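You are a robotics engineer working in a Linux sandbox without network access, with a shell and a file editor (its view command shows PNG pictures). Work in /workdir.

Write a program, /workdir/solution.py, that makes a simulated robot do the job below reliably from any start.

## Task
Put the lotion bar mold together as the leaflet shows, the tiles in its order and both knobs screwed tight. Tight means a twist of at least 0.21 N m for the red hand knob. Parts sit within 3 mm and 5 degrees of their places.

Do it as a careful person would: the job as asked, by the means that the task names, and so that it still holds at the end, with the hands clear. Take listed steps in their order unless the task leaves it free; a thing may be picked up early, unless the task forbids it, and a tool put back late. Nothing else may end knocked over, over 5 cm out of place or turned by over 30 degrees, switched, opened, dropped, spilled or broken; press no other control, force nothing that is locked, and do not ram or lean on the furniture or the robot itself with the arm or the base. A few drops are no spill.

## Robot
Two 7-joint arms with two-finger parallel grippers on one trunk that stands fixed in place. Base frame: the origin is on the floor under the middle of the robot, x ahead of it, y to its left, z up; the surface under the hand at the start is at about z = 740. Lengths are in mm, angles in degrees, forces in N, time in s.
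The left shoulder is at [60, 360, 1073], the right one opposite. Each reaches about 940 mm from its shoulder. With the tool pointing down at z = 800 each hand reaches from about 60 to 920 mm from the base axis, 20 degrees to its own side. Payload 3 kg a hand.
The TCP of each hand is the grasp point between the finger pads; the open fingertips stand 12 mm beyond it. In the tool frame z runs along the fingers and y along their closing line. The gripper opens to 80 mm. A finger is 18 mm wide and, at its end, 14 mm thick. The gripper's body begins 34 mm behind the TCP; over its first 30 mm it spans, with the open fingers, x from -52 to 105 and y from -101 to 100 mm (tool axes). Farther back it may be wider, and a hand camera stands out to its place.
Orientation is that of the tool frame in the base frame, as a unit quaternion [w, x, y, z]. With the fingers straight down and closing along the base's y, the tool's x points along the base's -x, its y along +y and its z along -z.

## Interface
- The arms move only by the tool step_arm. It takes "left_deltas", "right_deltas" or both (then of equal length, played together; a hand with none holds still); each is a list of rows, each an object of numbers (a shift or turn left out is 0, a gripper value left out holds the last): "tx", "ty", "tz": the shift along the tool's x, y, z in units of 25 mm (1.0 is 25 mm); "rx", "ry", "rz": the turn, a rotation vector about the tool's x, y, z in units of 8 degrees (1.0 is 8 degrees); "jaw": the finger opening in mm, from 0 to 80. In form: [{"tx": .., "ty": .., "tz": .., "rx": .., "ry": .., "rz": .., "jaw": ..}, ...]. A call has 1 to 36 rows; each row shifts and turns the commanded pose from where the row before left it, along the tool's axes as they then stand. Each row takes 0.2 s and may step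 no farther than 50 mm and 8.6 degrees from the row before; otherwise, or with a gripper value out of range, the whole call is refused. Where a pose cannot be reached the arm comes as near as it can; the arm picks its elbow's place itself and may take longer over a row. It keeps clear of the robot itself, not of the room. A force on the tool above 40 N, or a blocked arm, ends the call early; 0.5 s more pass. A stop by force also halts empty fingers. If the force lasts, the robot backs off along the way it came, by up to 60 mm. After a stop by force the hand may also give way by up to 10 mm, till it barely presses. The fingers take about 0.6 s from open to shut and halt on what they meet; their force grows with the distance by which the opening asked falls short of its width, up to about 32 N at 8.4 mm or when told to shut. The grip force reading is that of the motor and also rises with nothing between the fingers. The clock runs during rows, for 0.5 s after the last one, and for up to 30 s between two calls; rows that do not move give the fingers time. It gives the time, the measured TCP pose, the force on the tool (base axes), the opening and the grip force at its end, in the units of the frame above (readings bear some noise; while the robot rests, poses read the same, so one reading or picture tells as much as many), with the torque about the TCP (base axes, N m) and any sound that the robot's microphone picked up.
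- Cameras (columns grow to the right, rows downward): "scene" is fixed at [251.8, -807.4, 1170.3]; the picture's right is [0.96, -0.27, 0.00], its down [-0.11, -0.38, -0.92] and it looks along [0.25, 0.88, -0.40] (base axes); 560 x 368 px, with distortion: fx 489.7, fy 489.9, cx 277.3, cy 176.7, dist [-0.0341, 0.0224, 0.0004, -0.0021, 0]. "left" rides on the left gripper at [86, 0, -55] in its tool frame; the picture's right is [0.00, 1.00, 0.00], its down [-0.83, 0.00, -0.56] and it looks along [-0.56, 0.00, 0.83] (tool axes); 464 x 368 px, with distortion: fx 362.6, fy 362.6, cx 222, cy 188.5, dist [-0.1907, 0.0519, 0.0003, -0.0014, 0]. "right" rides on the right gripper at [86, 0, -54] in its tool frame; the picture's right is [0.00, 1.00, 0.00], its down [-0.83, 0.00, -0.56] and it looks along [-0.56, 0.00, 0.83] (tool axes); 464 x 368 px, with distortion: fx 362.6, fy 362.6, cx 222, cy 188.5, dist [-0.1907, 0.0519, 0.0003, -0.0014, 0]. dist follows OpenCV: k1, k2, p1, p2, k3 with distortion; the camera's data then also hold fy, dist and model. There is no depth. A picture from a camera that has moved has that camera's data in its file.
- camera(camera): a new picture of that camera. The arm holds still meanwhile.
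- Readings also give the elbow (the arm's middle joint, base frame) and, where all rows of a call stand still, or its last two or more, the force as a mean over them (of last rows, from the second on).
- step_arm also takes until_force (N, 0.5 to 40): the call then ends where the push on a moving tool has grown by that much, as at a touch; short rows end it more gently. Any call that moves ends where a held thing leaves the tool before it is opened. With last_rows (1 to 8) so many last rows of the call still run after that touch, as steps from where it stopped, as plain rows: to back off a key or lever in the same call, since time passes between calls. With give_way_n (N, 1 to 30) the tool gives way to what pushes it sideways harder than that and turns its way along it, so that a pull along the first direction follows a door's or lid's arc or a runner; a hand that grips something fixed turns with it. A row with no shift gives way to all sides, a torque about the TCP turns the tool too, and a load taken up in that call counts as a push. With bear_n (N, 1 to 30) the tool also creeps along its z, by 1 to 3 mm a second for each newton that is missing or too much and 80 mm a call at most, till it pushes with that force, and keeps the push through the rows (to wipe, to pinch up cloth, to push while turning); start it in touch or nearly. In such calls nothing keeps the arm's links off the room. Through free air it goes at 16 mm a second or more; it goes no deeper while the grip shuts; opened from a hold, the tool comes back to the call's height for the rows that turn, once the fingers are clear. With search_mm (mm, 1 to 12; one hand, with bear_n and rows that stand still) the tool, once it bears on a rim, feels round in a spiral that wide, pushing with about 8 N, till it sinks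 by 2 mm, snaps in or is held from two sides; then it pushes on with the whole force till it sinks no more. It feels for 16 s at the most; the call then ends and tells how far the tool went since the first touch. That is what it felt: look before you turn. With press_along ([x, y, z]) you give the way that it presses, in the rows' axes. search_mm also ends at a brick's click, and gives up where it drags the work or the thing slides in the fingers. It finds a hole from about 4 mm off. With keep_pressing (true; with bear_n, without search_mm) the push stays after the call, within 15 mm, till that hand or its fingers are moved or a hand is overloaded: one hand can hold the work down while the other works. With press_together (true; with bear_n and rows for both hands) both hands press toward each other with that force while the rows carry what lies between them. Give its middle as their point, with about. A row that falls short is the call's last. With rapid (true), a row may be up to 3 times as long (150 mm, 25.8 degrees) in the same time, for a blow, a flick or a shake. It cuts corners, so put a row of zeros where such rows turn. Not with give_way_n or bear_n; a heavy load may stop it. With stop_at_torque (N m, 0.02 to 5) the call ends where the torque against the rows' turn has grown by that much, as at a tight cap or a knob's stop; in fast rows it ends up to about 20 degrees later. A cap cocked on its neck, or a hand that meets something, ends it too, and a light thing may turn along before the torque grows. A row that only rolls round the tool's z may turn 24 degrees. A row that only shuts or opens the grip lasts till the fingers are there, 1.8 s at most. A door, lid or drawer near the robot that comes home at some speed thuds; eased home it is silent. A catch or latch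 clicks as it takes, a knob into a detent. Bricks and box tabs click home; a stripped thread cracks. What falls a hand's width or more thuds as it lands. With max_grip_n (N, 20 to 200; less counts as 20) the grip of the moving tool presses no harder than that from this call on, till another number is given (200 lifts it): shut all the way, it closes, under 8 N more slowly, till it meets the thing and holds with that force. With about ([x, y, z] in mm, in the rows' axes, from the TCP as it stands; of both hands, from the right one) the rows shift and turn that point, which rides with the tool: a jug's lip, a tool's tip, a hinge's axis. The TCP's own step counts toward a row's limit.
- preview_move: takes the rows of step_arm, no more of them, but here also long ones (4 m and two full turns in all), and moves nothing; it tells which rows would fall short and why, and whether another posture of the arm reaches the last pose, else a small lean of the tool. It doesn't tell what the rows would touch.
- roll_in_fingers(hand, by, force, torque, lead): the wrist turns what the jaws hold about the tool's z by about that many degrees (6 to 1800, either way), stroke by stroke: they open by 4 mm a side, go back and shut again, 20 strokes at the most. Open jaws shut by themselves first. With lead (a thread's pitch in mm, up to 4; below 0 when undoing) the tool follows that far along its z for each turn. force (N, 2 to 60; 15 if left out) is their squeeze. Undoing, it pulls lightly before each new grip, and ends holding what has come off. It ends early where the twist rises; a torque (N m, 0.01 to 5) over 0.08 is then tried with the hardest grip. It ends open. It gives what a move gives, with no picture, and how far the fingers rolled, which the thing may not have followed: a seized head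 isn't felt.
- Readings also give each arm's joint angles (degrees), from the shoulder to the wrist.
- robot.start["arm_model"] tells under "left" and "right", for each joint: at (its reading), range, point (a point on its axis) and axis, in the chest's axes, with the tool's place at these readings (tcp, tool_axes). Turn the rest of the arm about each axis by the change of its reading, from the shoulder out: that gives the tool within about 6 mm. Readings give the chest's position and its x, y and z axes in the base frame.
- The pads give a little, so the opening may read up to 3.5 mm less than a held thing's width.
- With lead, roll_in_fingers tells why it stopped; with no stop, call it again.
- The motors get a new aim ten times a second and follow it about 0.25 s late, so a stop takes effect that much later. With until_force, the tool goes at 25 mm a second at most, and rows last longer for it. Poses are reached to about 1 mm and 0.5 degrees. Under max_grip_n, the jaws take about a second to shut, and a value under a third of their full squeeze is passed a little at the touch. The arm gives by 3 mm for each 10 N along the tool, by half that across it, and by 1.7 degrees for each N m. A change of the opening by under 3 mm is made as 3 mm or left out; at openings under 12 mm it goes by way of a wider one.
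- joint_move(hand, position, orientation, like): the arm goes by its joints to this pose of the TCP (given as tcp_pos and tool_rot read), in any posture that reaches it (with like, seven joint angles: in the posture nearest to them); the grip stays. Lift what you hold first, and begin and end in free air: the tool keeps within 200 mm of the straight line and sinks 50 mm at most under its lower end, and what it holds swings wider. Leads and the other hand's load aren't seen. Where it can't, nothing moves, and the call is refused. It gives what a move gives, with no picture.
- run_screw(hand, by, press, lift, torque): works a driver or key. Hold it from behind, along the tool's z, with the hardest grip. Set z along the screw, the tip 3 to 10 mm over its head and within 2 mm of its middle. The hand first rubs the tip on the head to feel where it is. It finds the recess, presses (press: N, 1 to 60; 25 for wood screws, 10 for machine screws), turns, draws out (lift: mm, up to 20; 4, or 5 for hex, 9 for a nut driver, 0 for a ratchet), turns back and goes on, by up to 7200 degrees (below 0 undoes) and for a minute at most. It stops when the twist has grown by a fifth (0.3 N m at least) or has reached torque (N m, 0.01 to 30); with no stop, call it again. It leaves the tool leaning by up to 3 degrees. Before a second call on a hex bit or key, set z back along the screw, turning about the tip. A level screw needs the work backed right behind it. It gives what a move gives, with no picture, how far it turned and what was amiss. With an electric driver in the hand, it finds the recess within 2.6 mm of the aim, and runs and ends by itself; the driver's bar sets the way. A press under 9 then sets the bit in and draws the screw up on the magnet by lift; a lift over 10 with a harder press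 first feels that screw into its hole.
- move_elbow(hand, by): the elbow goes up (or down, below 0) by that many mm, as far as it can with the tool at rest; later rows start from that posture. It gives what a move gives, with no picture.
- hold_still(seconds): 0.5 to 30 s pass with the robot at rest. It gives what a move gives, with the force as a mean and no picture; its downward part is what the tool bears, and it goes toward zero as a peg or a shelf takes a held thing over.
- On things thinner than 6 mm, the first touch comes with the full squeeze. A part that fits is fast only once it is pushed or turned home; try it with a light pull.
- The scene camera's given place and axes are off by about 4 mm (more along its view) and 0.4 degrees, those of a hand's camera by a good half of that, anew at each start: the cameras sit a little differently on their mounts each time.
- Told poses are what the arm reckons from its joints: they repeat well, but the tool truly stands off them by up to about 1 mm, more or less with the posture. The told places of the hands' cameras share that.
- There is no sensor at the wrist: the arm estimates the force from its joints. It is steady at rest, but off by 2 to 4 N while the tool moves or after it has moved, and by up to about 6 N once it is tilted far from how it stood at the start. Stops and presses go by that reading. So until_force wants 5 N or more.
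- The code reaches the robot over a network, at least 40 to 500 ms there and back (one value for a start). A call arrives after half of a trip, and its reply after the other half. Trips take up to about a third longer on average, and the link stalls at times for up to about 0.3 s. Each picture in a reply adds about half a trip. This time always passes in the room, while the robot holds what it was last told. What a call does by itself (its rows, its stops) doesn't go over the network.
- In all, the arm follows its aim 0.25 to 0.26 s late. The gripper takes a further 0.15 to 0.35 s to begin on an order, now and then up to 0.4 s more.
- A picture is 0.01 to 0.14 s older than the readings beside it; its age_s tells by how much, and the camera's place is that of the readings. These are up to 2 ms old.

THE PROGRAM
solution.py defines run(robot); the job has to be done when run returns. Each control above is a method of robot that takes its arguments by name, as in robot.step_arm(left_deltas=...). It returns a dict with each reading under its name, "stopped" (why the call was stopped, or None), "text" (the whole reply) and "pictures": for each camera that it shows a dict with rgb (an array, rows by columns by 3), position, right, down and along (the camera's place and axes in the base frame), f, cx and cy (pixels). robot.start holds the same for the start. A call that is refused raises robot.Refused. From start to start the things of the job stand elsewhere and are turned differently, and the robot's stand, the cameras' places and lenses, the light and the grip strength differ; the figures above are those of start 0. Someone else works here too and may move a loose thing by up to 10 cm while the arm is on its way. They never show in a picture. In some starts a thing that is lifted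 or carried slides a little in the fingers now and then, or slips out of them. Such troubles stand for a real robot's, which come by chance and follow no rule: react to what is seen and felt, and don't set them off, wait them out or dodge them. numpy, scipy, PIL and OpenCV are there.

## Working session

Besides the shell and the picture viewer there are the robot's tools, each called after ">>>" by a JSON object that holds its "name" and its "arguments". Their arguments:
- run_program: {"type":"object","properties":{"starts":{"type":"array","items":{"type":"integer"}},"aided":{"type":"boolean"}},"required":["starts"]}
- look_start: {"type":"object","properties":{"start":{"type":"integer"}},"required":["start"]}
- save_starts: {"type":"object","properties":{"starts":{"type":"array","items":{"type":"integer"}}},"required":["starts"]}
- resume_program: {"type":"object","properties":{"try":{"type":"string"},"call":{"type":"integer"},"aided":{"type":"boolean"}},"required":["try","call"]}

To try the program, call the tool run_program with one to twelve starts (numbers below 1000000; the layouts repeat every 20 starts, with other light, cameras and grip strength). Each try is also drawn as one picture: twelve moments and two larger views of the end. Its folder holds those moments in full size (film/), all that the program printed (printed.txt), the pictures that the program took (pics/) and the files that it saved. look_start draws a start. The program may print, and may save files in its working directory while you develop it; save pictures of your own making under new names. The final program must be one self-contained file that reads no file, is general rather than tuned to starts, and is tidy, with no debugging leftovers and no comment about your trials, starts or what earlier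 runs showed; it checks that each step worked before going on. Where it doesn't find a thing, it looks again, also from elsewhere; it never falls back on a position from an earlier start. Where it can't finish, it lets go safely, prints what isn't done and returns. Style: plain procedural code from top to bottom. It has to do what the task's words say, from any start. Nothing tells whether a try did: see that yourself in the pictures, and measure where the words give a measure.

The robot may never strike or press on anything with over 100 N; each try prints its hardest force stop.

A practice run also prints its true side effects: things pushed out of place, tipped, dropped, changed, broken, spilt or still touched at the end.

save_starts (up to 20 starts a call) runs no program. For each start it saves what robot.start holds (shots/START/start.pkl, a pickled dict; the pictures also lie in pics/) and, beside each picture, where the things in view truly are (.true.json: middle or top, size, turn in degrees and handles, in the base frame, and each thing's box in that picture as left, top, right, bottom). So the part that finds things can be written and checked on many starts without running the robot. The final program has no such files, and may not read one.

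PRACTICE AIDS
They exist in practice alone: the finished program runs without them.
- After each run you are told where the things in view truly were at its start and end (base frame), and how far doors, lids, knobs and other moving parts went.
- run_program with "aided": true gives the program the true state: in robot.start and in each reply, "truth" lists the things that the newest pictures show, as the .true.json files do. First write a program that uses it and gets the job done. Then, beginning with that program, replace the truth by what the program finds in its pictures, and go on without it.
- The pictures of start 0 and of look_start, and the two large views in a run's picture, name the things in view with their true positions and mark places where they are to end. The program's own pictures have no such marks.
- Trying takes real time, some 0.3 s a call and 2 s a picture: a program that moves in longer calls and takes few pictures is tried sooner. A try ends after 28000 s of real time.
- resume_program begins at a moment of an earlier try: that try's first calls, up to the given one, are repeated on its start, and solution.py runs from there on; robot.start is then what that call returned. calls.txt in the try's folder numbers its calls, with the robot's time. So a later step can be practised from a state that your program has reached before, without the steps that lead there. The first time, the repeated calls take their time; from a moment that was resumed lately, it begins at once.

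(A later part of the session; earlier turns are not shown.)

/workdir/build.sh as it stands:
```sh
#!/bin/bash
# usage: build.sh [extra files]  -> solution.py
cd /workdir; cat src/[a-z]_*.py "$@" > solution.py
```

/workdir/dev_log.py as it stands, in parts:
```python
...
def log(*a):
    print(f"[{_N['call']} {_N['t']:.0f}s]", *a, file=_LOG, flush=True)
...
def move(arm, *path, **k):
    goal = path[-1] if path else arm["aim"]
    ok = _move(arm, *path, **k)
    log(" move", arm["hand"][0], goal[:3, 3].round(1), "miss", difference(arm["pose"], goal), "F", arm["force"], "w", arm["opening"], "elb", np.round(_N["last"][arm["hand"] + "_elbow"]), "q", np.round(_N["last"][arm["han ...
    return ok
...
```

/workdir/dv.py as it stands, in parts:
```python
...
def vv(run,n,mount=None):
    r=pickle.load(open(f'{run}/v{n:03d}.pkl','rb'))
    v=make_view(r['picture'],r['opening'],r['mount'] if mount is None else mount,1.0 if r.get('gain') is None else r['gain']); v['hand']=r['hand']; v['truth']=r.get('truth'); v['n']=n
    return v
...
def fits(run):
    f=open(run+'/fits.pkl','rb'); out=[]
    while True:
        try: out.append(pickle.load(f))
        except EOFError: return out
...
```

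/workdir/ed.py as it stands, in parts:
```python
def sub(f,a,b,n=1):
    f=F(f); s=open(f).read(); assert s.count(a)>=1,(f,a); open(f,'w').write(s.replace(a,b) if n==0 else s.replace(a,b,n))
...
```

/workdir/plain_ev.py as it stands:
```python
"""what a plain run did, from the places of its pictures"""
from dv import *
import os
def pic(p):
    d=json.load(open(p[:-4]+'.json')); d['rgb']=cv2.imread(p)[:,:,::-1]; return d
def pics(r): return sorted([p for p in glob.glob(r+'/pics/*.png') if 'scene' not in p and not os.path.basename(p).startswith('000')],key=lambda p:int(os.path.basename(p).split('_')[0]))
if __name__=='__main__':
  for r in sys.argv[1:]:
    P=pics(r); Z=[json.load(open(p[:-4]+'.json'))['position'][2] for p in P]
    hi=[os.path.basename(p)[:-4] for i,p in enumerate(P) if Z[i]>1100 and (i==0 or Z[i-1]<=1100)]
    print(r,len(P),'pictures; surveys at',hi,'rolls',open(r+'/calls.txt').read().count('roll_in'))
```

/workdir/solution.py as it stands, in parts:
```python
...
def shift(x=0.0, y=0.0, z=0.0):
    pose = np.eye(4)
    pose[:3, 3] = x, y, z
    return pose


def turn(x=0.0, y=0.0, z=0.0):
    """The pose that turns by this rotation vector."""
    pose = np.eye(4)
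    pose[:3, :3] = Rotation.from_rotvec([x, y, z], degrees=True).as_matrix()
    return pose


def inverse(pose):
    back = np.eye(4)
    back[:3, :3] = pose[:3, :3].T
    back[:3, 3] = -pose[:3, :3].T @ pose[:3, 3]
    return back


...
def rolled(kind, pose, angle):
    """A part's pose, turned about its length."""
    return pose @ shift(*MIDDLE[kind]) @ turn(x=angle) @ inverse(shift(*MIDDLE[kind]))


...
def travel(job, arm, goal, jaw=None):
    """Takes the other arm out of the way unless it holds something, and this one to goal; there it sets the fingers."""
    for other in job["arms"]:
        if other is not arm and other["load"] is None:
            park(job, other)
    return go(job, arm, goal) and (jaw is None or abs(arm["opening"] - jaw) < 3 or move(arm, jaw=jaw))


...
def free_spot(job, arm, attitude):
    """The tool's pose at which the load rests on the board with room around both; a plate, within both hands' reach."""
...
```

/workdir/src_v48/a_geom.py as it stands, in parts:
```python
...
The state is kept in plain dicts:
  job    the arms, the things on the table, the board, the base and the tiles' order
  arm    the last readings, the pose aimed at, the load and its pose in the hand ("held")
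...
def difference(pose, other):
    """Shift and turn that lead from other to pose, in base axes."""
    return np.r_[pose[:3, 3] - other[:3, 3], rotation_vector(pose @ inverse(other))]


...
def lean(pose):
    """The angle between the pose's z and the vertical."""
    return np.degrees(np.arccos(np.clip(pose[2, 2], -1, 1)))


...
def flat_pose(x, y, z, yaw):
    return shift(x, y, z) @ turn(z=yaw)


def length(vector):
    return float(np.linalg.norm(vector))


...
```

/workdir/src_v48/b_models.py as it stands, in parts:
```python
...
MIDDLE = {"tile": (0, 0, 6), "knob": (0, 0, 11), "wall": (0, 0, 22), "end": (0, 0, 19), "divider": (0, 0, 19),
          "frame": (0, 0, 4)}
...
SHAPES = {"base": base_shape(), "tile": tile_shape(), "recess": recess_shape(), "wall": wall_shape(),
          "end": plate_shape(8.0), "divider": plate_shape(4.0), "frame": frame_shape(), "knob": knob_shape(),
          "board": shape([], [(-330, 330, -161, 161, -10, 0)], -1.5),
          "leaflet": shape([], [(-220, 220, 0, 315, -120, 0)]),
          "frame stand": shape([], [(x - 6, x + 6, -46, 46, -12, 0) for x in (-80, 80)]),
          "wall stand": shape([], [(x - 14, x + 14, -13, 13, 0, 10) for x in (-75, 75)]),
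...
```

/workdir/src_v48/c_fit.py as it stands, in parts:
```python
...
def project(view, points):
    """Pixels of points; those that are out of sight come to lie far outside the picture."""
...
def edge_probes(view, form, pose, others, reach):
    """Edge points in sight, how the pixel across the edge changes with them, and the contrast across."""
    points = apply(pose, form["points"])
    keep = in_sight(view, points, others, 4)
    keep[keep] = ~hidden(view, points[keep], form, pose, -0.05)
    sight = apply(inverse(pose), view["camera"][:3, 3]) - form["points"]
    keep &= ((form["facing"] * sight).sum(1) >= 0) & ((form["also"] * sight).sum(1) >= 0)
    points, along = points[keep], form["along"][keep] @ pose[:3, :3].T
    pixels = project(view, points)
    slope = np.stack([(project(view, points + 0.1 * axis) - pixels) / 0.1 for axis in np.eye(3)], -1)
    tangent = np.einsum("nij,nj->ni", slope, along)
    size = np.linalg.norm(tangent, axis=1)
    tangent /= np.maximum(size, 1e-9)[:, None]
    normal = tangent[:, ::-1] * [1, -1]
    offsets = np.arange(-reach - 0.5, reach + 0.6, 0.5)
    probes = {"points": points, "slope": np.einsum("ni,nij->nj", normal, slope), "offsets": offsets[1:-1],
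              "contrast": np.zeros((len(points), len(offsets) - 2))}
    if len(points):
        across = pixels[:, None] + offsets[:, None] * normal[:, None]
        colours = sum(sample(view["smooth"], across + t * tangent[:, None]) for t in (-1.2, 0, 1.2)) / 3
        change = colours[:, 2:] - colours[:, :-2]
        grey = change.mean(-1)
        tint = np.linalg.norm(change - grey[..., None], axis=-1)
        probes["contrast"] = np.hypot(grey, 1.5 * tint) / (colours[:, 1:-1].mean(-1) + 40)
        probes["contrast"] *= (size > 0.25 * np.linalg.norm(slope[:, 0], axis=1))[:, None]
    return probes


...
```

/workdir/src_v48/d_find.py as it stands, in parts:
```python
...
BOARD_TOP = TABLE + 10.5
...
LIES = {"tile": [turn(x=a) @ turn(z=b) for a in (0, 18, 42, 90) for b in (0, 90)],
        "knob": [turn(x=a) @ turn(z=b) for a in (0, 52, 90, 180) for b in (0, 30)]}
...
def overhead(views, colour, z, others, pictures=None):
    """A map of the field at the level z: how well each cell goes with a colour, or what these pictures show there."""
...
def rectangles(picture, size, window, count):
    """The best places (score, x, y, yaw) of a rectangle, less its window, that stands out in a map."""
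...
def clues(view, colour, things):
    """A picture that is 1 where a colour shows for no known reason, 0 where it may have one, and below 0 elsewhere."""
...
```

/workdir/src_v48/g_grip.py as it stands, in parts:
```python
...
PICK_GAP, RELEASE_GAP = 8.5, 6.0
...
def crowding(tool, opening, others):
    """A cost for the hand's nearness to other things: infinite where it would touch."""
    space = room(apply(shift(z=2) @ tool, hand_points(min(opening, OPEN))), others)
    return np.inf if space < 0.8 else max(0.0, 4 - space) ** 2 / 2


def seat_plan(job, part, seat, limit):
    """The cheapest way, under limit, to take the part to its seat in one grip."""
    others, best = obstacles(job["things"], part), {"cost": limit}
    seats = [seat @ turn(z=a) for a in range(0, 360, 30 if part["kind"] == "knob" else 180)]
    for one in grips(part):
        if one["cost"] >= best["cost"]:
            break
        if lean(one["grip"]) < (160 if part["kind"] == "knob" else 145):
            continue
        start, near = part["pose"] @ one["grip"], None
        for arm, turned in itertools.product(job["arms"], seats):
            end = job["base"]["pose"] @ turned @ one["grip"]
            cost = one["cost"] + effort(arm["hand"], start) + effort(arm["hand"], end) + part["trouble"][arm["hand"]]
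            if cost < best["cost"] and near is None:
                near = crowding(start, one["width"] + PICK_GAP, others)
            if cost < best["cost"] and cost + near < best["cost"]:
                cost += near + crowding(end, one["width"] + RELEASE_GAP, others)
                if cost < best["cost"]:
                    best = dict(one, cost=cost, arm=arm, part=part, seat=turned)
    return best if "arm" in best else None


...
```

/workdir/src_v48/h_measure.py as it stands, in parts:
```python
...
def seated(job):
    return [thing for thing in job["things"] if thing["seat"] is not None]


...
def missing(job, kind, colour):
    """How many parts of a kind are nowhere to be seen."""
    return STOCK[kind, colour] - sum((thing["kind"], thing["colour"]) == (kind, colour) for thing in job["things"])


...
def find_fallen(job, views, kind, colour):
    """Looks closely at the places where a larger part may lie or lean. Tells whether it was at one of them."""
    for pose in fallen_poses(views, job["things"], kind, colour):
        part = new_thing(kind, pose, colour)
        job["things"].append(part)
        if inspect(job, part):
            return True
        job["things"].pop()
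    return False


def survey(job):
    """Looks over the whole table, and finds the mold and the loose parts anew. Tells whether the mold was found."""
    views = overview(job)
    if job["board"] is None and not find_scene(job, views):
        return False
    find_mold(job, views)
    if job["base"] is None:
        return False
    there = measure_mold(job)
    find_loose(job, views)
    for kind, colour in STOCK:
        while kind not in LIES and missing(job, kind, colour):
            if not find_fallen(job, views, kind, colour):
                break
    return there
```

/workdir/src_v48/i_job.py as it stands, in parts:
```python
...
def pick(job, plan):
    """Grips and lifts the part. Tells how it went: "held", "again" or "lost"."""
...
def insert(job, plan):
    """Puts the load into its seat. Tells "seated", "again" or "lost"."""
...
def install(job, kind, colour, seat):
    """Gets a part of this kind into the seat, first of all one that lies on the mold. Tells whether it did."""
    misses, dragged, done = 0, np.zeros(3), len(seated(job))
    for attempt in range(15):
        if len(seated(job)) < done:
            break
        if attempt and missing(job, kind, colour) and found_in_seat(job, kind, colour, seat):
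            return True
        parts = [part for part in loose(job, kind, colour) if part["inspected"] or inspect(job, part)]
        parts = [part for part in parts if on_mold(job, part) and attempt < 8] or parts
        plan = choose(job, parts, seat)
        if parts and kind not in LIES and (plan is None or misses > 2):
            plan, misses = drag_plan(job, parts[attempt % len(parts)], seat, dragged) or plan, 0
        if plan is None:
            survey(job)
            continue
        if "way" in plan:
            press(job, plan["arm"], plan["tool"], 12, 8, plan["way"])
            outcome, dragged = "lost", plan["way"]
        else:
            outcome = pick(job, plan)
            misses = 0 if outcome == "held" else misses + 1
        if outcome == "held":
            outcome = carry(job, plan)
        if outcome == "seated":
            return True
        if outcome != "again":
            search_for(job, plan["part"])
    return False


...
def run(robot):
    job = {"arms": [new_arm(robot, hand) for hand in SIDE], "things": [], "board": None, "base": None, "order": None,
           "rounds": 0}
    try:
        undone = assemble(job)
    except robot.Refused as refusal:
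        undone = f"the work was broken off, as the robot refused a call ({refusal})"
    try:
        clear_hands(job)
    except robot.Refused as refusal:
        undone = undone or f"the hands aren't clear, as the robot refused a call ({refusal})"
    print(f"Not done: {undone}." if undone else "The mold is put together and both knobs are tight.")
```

View /workdir/tmp/a.png

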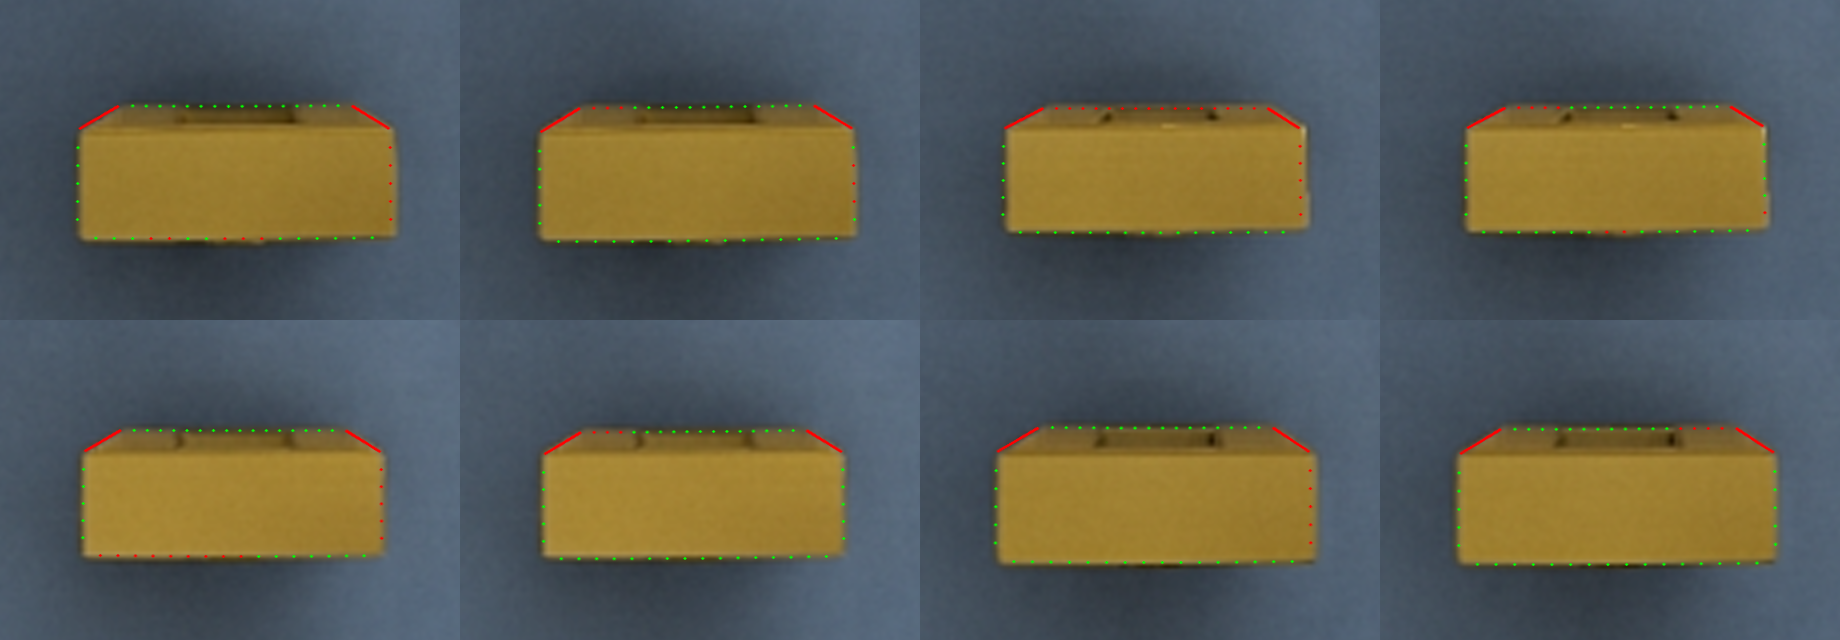

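```bash
cd /workdir && cat > t_endon.py <<'EOF'
from dv import *
import collections
out=collections.defaultdict(list)
for run in sys.argv[1:]:
    cache={}
    for ns,kind,guess,(pose,share),others,k in fits(run):
        if kind=='mold' : form=SHAPES['base']
        else: form=SHAPES[kind]
        tot=bad=0
        if len(ns)>2: continue
        for n in ns:
            if n not in cache: cache[n]=vv(run,n)
            pr=edge_probes(cache[n],form,pose,[],1)
            tot+=len(pr['points']); bad+=int((pr['contrast'].max(1)==0).sum()) if len(pr['points']) else 0
        if tot: out[kind].append((bad/tot,share))
for kind,a in out.items():
    a=np.array(a); print(kind,len(a),'end-on share pct 50/90/99/100',np.percentile(a[:,0],[50,90,99,100]).round(3))
EOF
timeout 550 python t_endon.py runs/047_start116 runs/047_start119 runs/047_start123; cat x_drop.py
```

```text
mold 420 end-on share pct 50/90/99/100 [0.   0.   0.01 0.01]
tile 218 end-on share pct 50/90/99/100 [0.   0.   0.05 0.05]
recess 18 end-on share pct 50/90/99/100 [0. 0. 0. 0.]
wall 40 end-on share pct 50/90/99/100 [0.   0.05 0.06 0.06]
end 29 end-on share pct 50/90/99/100 [0.   0.21 0.21 0.21]
divider 48 end-on share pct 50/90/99/100 [0. 0. 0. 0.]
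frame 105 end-on share pct 50/90/99/100 [0.   0.02 0.03 0.03]
knob 498 end-on share pct 50/90/99/100 [0.   0.   0.06 0.14]
# ---- experiment: lets parts fall on their way (never in the final program)
import random as _rnd
_DROP = {"kinds": {"divider": 0.3, "end": 0.4, "wall": 0.4, "frame": 0.5, "tile": 0.0, "knob": 0.2}, "armed": None, "done": set()}
_pick0, _move0, _mount0 = pick, move, install
def pick(job, plan):
    r = _pick0(job, plan)
    key = len(seated(job))
    if not _DROP.get("seeded"): _rnd.seed(int(job["arms"][0]["mount"][0, 3] * 1e6)); _DROP["seeded"] = True
    if r == "held" and key not in _DROP["done"] and "truth" in plan["arm"]["robot"].start:
        _DROP["done"].add(key)
        if _rnd.random() < _DROP["kinds"][plan["part"]["kind"]]: _DROP["armed"] = _rnd.uniform(10, 140) if _rnd.random() < 0.75 else _rnd.uniform(140, 310)
    return r
def move(arm, *path, **k):
    if _DROP["armed"] is None or arm["load"] is None: return _move0(arm, *path, **k)
    far, _DROP["armed"] = _DROP["armed"], None
    poses = [arm["aim"]]
    for goal in path:
        if not np.allclose(goal, poses[-1]): poses += between(poses[-1], goal, 40.0)
    way = np.cumsum([length(difference(b, a)[:3]) for a, b in zip(poses, poses[1:])])
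    n = min(int(np.searchsorted(way, far)), len(way) - 1)
    rows = rows_through(poses)[:n + 3]
    rows[max(n - 1, 0)]["jaw"] = min(80, arm["opening"] + 14)
    take_reading(arm, arm["robot"].step_arm(**{arm["hand"] + "_deltas": rows}))
    take_reading(arm, arm["robot"].step_arm(**{arm["hand"] + "_deltas": [{"jaw": 0.0}, {}]}))
    arm["aim"] = arm["pose"]
    log("EVENT", f"DROP({far:.0f})")
    return False
def install(job, kind, colour, seat):
    ok = _mount0(job, kind, colour, seat)
    if not ok: log("EVENT", "GAVEUP")
    return ok
```

```bash
cd /workdir && cat ed.py && sed -n 66,158p src/g_grip.py && sed -n 143,260p src/d_find.py && sed -n 1,80p src/e_arm.py
```

```text
def sub(f,a,b,n=1):
    f=F(f); s=open(f).read(); assert s.count(a)>=1,(f,a); open(f,'w').write(s.replace(a,b) if n==0 else s.replace(a,b,n))
def cut(f,start,end,new):
    f=F(f); s=open(f).read(); i=s.index(start); j=s.index(end,i) if end else len(s); open(f,'w').write(s[:i]+new+s[j:])
def F(f):
    import glob
    return glob.glob(f'/workdir/src/{f}_*.py')[0] if len(f)==1 else f


def edge_grip(part, about, along, askew=0.0, tilt=0.0, back=0.0):
    """The grip across a fallen plate's edges, and by what angle it is askew.

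    askew and tilt, from 0 to 1, lean the fingers from the plate's normal toward the vertical.
    """
    (_, thickness, height), up = PLATES[part["kind"]], (part["pose"] @ about)[2, :3]
    square = about @ shift(along, 0, height / 2) @ turn(x=90 * np.sign(up[1]))
    x, y, z = -(part["pose"] @ square)[2, :3]
    roll, pitch = -askew * np.arctan2(y, z), tilt * np.arcsin(x)
    depth = height / 2 * abs(np.sin(roll)) + thickness / 2 * np.cos(roll) - 0.3 - back
    grip = square @ turn(x=np.degrees(roll)) @ turn(y=np.degrees(pitch)) @ shift(z=depth - FINGERTIP)
    return grip, abs(np.degrees(roll))


def hand_over_plan(job, part, seat):
    """The cheapest way to pinch a fallen plate by its edges near one end, for the other hand to take by its faces.

    Each hand can hold a plate upright by only one of its ends.
    """
    (_, thickness, height), others, best = PLATES[part["kind"]], obstacles(job["things"], part), {"cost": np.inf}
    pairs = itertools.permutations(job["arms"])
    for about, (giver, taker), back in itertools.product((turn(), turn(z=180)), pairs, (0, -3)):
        grip, _ = edge_grip(part, about, 40, back=back)
        take = about @ shift(-8, 0, height - 6) @ turn(y=-30) @ turn(x=180)
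        start, hand = part["pose"] @ grip, giver["hand"]
        if np.sign((part["pose"] @ about)[2, 1]) == SIDE[hand] or lean(start) < 150:
            continue
        first = back + effort(hand, start) + crowding(start, height + PICK_GAP, others) + part["trouble"][hand]
        for turned in (seat, seat @ turn(z=180)):
            end = job["base"]["pose"] @ turned @ take
            cost = first + effort(taker["hand"], end) + crowding(end, thickness + RELEASE_GAP, others)
            if cost < best["cost"]:
                best = {"cost": cost, "arm": giver, "part": part, "grip": grip, "width": height,
                        "shown": flat_pose(*HAND_OVER, 180) @ about @ grip,
                        "then": {"arm": taker, "part": part, "grip": take, "width": thickness, "seat": turned}}
    return best if "arm" in best else None


def clearing_plan(job, part):
    """The cheapest way to pinch a fallen plate anyhow and set it down clear; if upside down, it is left to topple."""
    height, others, best = PLATES[part["kind"]][2], obstacles(job["things"], part), {"cost": np.inf}
    choices = [dict(one, attitude=turn(x=22 * (lean(one["grip"]) < 140))) for one in grips(part)[:150]]
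    for about, along, askew, tilt, back in itertools.product((turn(), turn(z=180)), (0, -18, 18, 40, -40),
                                                             (0, 0.5, 1), (0, 1), (-3, 0, 1.5)):
        grip, angle = edge_grip(part, about, along, askew, tilt, back)
        cost = 3 + back + (angle / 15) ** 2 + (180 - lean(part["pose"] @ grip)) / 10 + abs(along) / 30
        if angle < 70:
            choices.append({"cost": cost, "grip": grip, "width": height, "attitude": turn()})
    for one, arm in itertools.product(choices, job["arms"]):
        start = part["pose"] @ one["grip"]
        cost = 15 + one["cost"] + effort(arm["hand"], start) + part["trouble"][arm["hand"]]
        if cost < best["cost"]:
            cost += crowding(start, one["width"] + PICK_GAP, others)
        if cost < best["cost"]:
            best = dict(one, cost=cost, arm=arm, part=part, seat=None)
    return best if "arm" in best else None


def pressing(job, part, spot, way=(0, 0, 0)):
    """The least cost, with the arm and the tool's pose, for setting the shut fingers on a spot and moving that way."""
    others, options = obstacles(job["things"], part), []
    for arm, yaw in itertools.product(job["arms"], range(0, 360, 45)):
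        tool = tool_pose(*spot + (0, 0, FINGERTIP), heading(part["pose"]) + yaw)
        cost = sum(effort(arm["hand"], pose) + crowding(pose, 0, others) for pose in (tool, shift(*way) @ tool))
        options.append((cost, arm, tool))
    return min(options, key=lambda option: option[0])


def drag_plan(job, part, seat, last):
    """The shortest free way, not like the last, to drag a larger part to where it can be gripped; else the longest."""
    kind, best = part["kind"], None
    others = obstacles([thing for thing in job["things"] if "stand" not in thing["kind"]], part, job["board"])
    points = apply(part["pose"], INSIDE[kind])
    depth = min(room(points, others, 0), 1.5)
    for far, angle in itertools.product((15, 30, 45, 70, 100), range(0, 360, 45)):
        way = far * turn(z=heading(part["pose"]) + angle)[:3, 0]
        on_board = (np.abs(apply(inverse(job["board"]["pose"]), points.mean(0) + way)[:2]) < (320, 150)).all()
        if way @ last > 0.9 * far * length(last) or not on_board:
            continue
        if any(room(points + way * k / 6, others, 0) < depth - 1.5 for k in range(1, 7)):
            continue
        middle = points[np.linalg.norm(points - points.mean(0) - way / far, axis=1).argmin()]
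        top = points[np.linalg.norm((points - middle)[:, :2], axis=1) < 12, 2].max() + 1.5
        cost, arm, tool = pressing(job, part, np.r_[middle[:2], top], way)
        if cost < np.inf:
            best = {"arm": arm, "part": part, "tool": tool, "way": way}
            there = dict(part, pose=shift(*way) @ part["pose"])
            after = dict(job, things=[there if thing is part else thing for thing in job["things"]])
            if clearing_plan(after, there) if kind in PLATES else seat_plan(after, there, seat, 6):
                break
    return best

def silhouette(view, others):
    """The pixels that the (shape, pose) pairs cover."""
    drawn = np.zeros(view["rgb"].shape[:2], np.uint8)
    for form, pose in others:
        for box in form["boxes"]:
            pixels = project(view, apply(pose, skin(box + (-1, 1), 40)))
            cv2.fillConvexPoly(drawn, cv2.convexHull(np.int32(pixels)), 1)
    return drawn > 0


def clues(view, colour, things):
    """A picture that is 1 where a colour shows for no known reason, 0 where it may have one, and below 0 elsewhere."""
    alike = ("pale", "dark") if colour in ("pale", "dark") else (colour,)
    known = obstacles([thing for thing in things if thing["colour"] in alike or thing["kind"] == "leaflet"])
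    explained = silhouette(view, known + [(finger_shape(view["opening"]), view["tool"])])
    shown, value = colour_map(view, colour) > 0, view["hsv"][..., 2]
    mat = shown & ~explained & ~silhouette(view, obstacles([thing for thing in things if thing["kind"] == "board"]))
    if colour == "pale" and mat.any():
        explained |= mat & (value < 1.2 * np.percentile(value[mat], 70))
    return cv2.GaussianBlur(np.float32(np.where(shown, ~explained, -0.5)), (0, 0), 1.0)


def box_faces(kind):
    """Points on the faces of the box round a part, from its middle, and the outward area that each stands for."""
    size, points, areas = np.ptp(SHAPES[kind]["points"], axis=0), [], []
    for axis, side in itertools.product(np.eye(3), (-1, 1)):
        counts = np.where(axis, 1, np.minimum(np.ceil(size / 8), 14)).astype(int)
        grid = np.stack(np.meshgrid(*[(np.arange(n) + 0.5) / n - 0.5 for n in counts]), -1).reshape(-1, 3)
        points.append((grid + side * axis / 2) * size)
        areas.append(np.tile(side * axis * size.prod() / (size @ axis) / len(grid), (len(grid), 1)))
    return np.vstack(points), np.vstack(areas)


def covering(views, pictures, kind, guess):
    """The pose at which a part's outline best covers the clues, by random search round guess, and the area gained."""
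    (points, areas), random, size = box_faces(kind), np.random.default_rng(0), RESTS[kind][1][0]
    places, turns = apply(guess, [MIDDLE[kind]] * 8), Rotation.from_matrix([guess[:3, :3]] * 8)
    spread = np.array([10, 10, 10, 30, 1200 / size, 1200 / size]) * (np.arange(200) >= 8)[:, None]
    for narrowing in 0.8 ** np.arange(13):
        steps, parents = random.normal(size=(200, 6)) * spread * narrowing, np.arange(200) % 8
        places = places[parents] + steps[:, :3]
        turns = turns[parents] * Rotation.from_rotvec(steps[:, 3:], degrees=True)
        spots, outward = (np.einsum("nij,kj->nki", turns.as_matrix(), vectors) for vectors in (points, areas))
        spots, gains = spots + places[:, None], np.zeros(200)
        for view, picture in zip(views, pictures):
            sight, pixels = view["camera"][:3, 3] - spots, project(view, spots)
            seen = np.maximum((sight * outward).sum(-1), 0) / np.linalg.norm(sight, axis=-1)
            gains += (seen * in_picture(view, pixels, 0) * sample(picture, pixels)).sum(1)
        gains -= 100 * len(views) * np.maximum(TABLE - spots[..., 2].min(1), 0)
        best = np.argsort(-gains)[:8]
        places, turns = places[best], turns[best]
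    pose = shift(*places[0])
    pose[:3, :3] = turns[0].as_matrix()
    return pose @ inverse(shift(*MIDDLE[kind])), gains.max()


def best_fits(views, kind, colour, guesses, others, search):
    """A part's poses from these guesses, each with how well it fits, the best first."""
    results = []
    for guess in guesses:
        pose, share = fit(views, SHAPES[kind], guess, others, search, (6, 8, 8, 15, 8, 8), shift(*MIDDLE[kind]), SLACK)
        results.append((pose, share * colour_share(views, kind, colour, pose, others)))
    return sorted(results, key=lambda result: -result[1])


def fallen_pose(views, things, kind, colour, guess):
    """The pose round guess of a larger part that lies or leans anyhow, and how well it fits."""
    views = [view for view in views if in_picture(view, project(view, apply(guess, [MIDDLE[kind]])), 0)]
    if not views:
        return guess, 0.0
    pictures, others = [clues(view, colour, things) for view in views], obstacles(things)
    rough, _ = max((covering(views, pictures, kind, rolled(kind, guess, angle)) for angle in (0, 90)),
                   key=lambda result: result[1])
    guesses = [rolled(kind, rough, angle) for angle in range(0, 360, 30)]
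    guesses = [shift(z=max(0, BOARD_TOP - bottom(kind, pose))) @ pose for pose in guesses]
    results = best_fits(views, kind, colour, guesses, others, (3, 12, 12, 15, 0, 0))[:3] + [(guess, 0.0), (rough, 0.0)]
    guesses = [rolled(kind, pose, angle) for pose, _ in results for angle in (0, 180)]
    pose, _ = best_fits(views, kind, colour, guesses, others, (6, 3, 3, 8, 0, 0))[0]
    guesses = [rolled(kind, pose, angle) for angle in (0, -8, 8)]
    return best_fits(views, kind, colour, guesses, others, (1.5, 3, 3, 4, 1, 1))[0]


def fallen_poses(views, things, kind, colour):
    """Poses at which a larger part may lie or lean, the likeliest first."""
    pictures = [np.maximum(clues(view, colour, things), 0) for view in views]
    outlines = ((296, 78), WINDOW) if kind == "frame" else ((PLATES[kind][0], 30), (0, 0))
    places = [(*place, level) for level in (BOARD_TOP + 12, BOARD_TOP + 45)
              for place in rectangles(overhead(views, colour, level, (), pictures), *outlines, 2)]
    results = [fallen_pose(views, things, kind, colour, flat_pose(x, y, level - MIDDLE[kind][2], yaw))
               for _, x, y, yaw, level in sorted(places, reverse=True)[:3]]
    return [pose for pose, share in sorted(results, key=lambda result: -result[1]) if share > 0.4]


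# ---------------------------------------------------------------- moving an arm
# An arm's poses are kept as its camera reckons them; "aim" is the pose last commanded.

DOWN = turn(y=180)
SIDE = {"left": 1, "right": -1}
OPEN = 80.0


def tool_pose(x, y, z, yaw=0.0, tilt=0.0):
    """Fingers down. At yaw 0 the camera is on the robot's side; tilt raises it."""
    return flat_pose(x, y, z, yaw) @ turn(y=tilt) @ DOWN


def take_reading(arm, reply):
    hand = arm["hand"]
    w, x, y, z = reply[hand + "_tool_rot"]
    arm["pose"] = shift(*(reply[hand + "_tcp_pos"] + arm["offset"]))
    arm["pose"][:3, :3] = Rotation.from_quat([x, y, z, w]).as_matrix()
    arm["opening"], arm["force"] = reply[hand + "_width"], np.array(reply[hand + "_ft_force"])
    arm["joints"], arm["stopped"] = reply[hand + "_joint angles"], reply["stopped"]


def new_arm(robot, hand):
    """An arm's state; offset leads from the told pose of the tool to the one that its camera reckons."""
    told = make_view(robot.start["pictures"][hand], OPEN, MOUNT)["tool"][:3, 3]
    arm = {"robot": robot, "hand": hand, "offset": told - robot.start[hand + "_tcp_pos"], "mount": MOUNT,
           "gain": 1.0, "load": None, "held": None}
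    take_reading(arm, robot.start)
    arm["aim"] = arm["pose"]
    return arm


def between(start, goal, pace):
    """Poses from start to goal, at most pace mm and 8 degrees apart."""
    step = difference(goal, start)
    count = max(1, int(np.ceil(max(length(step[:3]) / pace, length(step[3:]) / 8))))
    return [nudged(start, step * (i + 1) / count) for i in range(count)]


def rows_through(poses):
    """The rows of step_arm that lead from pose to pose."""
    rows = []
    for here, there in zip(poses, poses[1:]):
        local = inverse(here) @ there
        values = np.r_[local[:3, 3] / 25, rotation_vector(local) / 8]
        rows.append(dict(zip(("tx", "ty", "tz", "rx", "ry", "rz"), values.tolist())))
    return rows


def move(arm, *path, jaw=None, pace=40.0, rest=1, **options):
    """Sets the fingers, moves through the poses, then rests for some rows. Tells whether the tool got there."""
    poses = [arm["aim"]] * (1 if jaw is None else 2)
    for goal in path:
        if not np.allclose(goal, poses[-1]):
            poses += between(poses[-1], goal, pace)
    rows = rows_through(poses) + [{} for _ in range(max(rest, len(poses) == 1))]
    if jaw is not None:
        rows[0] = {"jaw": float(jaw)}
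    for first in range(0, len(rows), 36):
        take_reading(arm, arm["robot"].step_arm(**{arm["hand"] + "_deltas": rows[first:first + 36]}, **options))
        miss = difference(arm["pose"], poses[min(first + 36, len(poses) - 1)])
        if arm["stopped"] or length(miss[:3]) > 6 or length(miss[3:]) > 3:
            arm["aim"] = arm["pose"]
            return False
    arm["aim"] = nudged(poses[-1], 0.5 * miss)
    return True


def look(arm):
    picture = arm["robot"].camera(camera=arm["hand"])["pictures"][arm["hand"]]
    return make_view(picture, arm["opening"], arm["mount"], arm["gain"])
```

```bash
cd /workdir && cat > tmp/e1.py <<'EOF'
import sys; sys.path.insert(0,'/workdir')
from ed import *
sub('c','''    points, along = points[keep], form["along"][keep] @ pose[:3, :3].T
    pixels = project(view, points)
    slope = np.stack([(project(view, points + 0.1 * axis) - pixels) / 0.1 for axis in np.eye(3)], -1)
    tangent = np.einsum("nij,nj->ni", slope, along)
    size = np.linalg.norm(tangent, axis=1)
    tangent /= np.maximum(size, 1e-9)[:, None]
''','''    points, along = points[keep], form["along"][keep] @ pose[:3, :3].T
    pixels = project(view, points)
    slope = np.stack([(project(view, points + 0.1 * axis) - pixels) / 0.1 for axis in np.eye(3)], -1)
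    tangent = np.einsum("nij,nj->ni", slope, along)
    size = np.linalg.norm(tangent, axis=1)
    keep = size > 0.25 * np.linalg.norm(slope[:, 0], axis=1)
    points, pixels, slope, tangent = points[keep], pixels[keep], slope[keep], tangent[keep] / size[keep, None]
''')
sub('c','''        probes["contrast"] *= (size > 0.25 * np.linalg.norm(slope[:, 0], axis=1))[:, None]
''','')
sub('c','"""Edge points in sight, how the pixel across the edge changes with them, and the contrast across."""',
 '"""Points of edges in sight but not end-on, how the pixel across the edge moves with them, and the contrast."""')
sub('g','''def seat_plan(''','''def approach(job, tool, width, others):
    """A cost for gripping with the tool at this pose: for things near the hand, and for like grips that failed."""
    errors = [difference(tool, failed) for failed in job["failed"]]
    repeats = sum(length(error[:3]) < 25 and length(error[3:]) < 10 for error in errors)
    return crowding(tool, width + PICK_GAP, others) + 4 * repeats


def seat_plan(''')
sub('g','crowding(start, one["width"] + PICK_GAP, others)','approach(job, start, one["width"], others)',0)
sub('g','crowding(start, height + PICK_GAP, others)','approach(job, start, height, others)')
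sub('i','''            outcome = pick(job, plan)
            misses = 0 if outcome == "held" else misses + 1
''','''            tool = plan["part"]["pose"] @ plan["grip"]
            outcome = pick(job, plan)
            misses = 0 if outcome == "held" else misses + 1
            job["failed"] += [tool] if outcome == "lost" else []
''')
sub('i','''    misses, dragged, done = 0, np.zeros(3), len(seated(job))
''','''    misses, dragged, done, job["failed"] = 0, np.zeros(3), len(seated(job)), []
''')
sub('i','"rounds": 0}','"rounds": 0, "failed": []}')
sub('a',"job    the arms, the things on the table, the board, the base and the tiles' order","job    the arms, the things on the table, the board, the base, the tiles' order and failed grips")
sub('d','''    """Poses at which a larger part may lie or lean, the likeliest first."""
    pictures = [np.maximum(clues(view, colour, things), 0) for view in views]
''','''    """Poses at which a part may lie or lean, the likeliest first; for a tile or knob they give only its place."""
    pictures = [np.maximum(clues(view, colour, things), 0) for view in views]
    if kind in LIES:
        places = rectangles(overhead(views, colour, BOARD_TOP + 20, (), pictures), (26, 26), (0, 0), 3)
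        return [flat_pose(x, y, BOARD_TOP + 20 - MIDDLE[kind][2], yaw) for _, x, y, yaw in places]
''')
sub('h','where a larger part may lie or lean. Tells','where a part may lie or lean. Tells')
sub('h','while kind not in LIES and missing(job, kind, colour):','while missing(job, kind, colour):')
EOF
python tmp/e1.py && python t_133.py && ./build.sh && python lint.py && diff -r src src_v48 | grep -c '^<'
```

```text
pose [551.74 224.47 778.42] 90.27398051911182 -84.96069212826436 [ 1.  0. -0.]
  share 1.0 colour 1.0 diff [ 0.14 -0.22  0.71  0.01 -0.    0.61] at guess 1.0
  tool [548.56 218.78 863.13] 135.10728274734643
  hsv [43.38  0.69  0.54]
pose [551.54 224.21 778.54] 90.31608666469386 -82.48984787139607 [ 1.    0.   -0.01]
  share 0.9761904761904762 colour 1.0 diff [ 0.42 -0.04  0.67  0.01 -0.    0.27] at guess 1.0
  tool [549.38 218.24 871.54] 134.5971667939597
  hsv [43.42  0.69  0.54]
pose [551.63 224.36 778.28] 90.30689660846963 -82.86639685603815 [ 1.    0.   -0.01]
  share 1.0 colour 1.0 diff [-0.   -0.14  0.81  0.01 -0.    0.57] at guess 1.0
  tool [548.71 219.29 870.76] 134.6513327121292
  hsv [42.69  0.68  0.57]
pose [551.59 224.33 778.13] 90.2898716200272 -80.18481730046312 [ 1.    0.   -0.01]
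  share 1.0 colour 1.0 diff [ 0.33 -0.33  0.69  0.   -0.    0.22] at guess 1.0
  tool [549.36 219.04 861.93] 134.82191040835198
  hsv [43.37  0.68  0.55]
no docstring: ['shift', 'inverse', 'apply', 'rotation_vector', 'flat_pose', 'length', 'rectangle', 'uprights', 'circle', 'base_shape', 'wall_shape', 'frame_shape', 'knob_shape', 'in_picture', 'stepped', 'take_reading', 'look', 'hand_points', 'seated', 'loose', 'cheapest', 'open_steps', 'run']
1949 lines
25
```

```bash
cd /workdir && cat > x_tiles.py <<'EOF'
# ---- experiment: overturns, stands up or drops tiles, and stops after the tiles (never in the final program)
import random as _rnd
_T = {"mode": None}
_lying0, _insert0, _install1, _steps1 = lying_pose, insert, install, leaflet_steps
def leaflet_steps(job): return _steps1(job)[:5]
def tighten(job): return True
def install(job, kind, colour, seat):
    if "seeded" not in _T: _rnd.seed(int(job["arms"][0]["mount"][0, 3] * 1e6)); _T["seeded"] = True
    _T["mode"] = _rnd.choice(["flip", "stand", "drop", "drop", "mold"])
    state = _T["mode"]
    ok = _install1(job, kind, colour, seat)
    if not ok: log("EVENT", "GAVEUP-" + state)
    return ok
def lying_pose(views, kind, colour, near, others):
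    pose = _lying0(views, kind, colour, near, others)
    if pose is not None: log("EVENT", f"lies{lean(pose):.0f}" + ("e" if abs(pose[2, 0]) > 0.8 else ""))
    if pose is None or _T["mode"] not in ("flip", "stand"): return pose
    if lean(pose) > 160:
        _T["mode"] = None; log("EVENT", "FLIPPED"); return pose
    if lean(pose) > 60 and _T["mode"] == "stand":
        _T["mode"] = None; log("EVENT", "STOOD"); return None
    return rolled(kind, pose, 180)
def insert(job, plan):
    if _T["mode"] not in ("drop", "mold"): return _insert0(job, plan)
    arm, part, mode = plan["arm"], plan["part"], _T["mode"]
    _T["mode"] = None
    if mode == "drop":
        goal = shift(z=_rnd.uniform(15, 80)) @ free_spot(job, arm, turn(y=_rnd.uniform(25, 55)))
    else:
        goal = job["base"]["pose"] @ shift(_rnd.uniform(-25, 25), _rnd.uniform(-35, 35), _rnd.uniform(45, 90)) @ plan["seat"] @ inverse(arm["held"])
    travel(job, arm, goal)
    part["pose"], arm["load"] = arm["pose"] @ arm["held"], None
    move(arm, jaw=80, rest=2)
    log("EVENT", f"DROP-{mode}")
    return "lost"
EOF
./build.sh dev_log.py x_tiles.py && python -c "import ast;ast.parse(open('solution.py').read())"
```

```text
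(no output)
```

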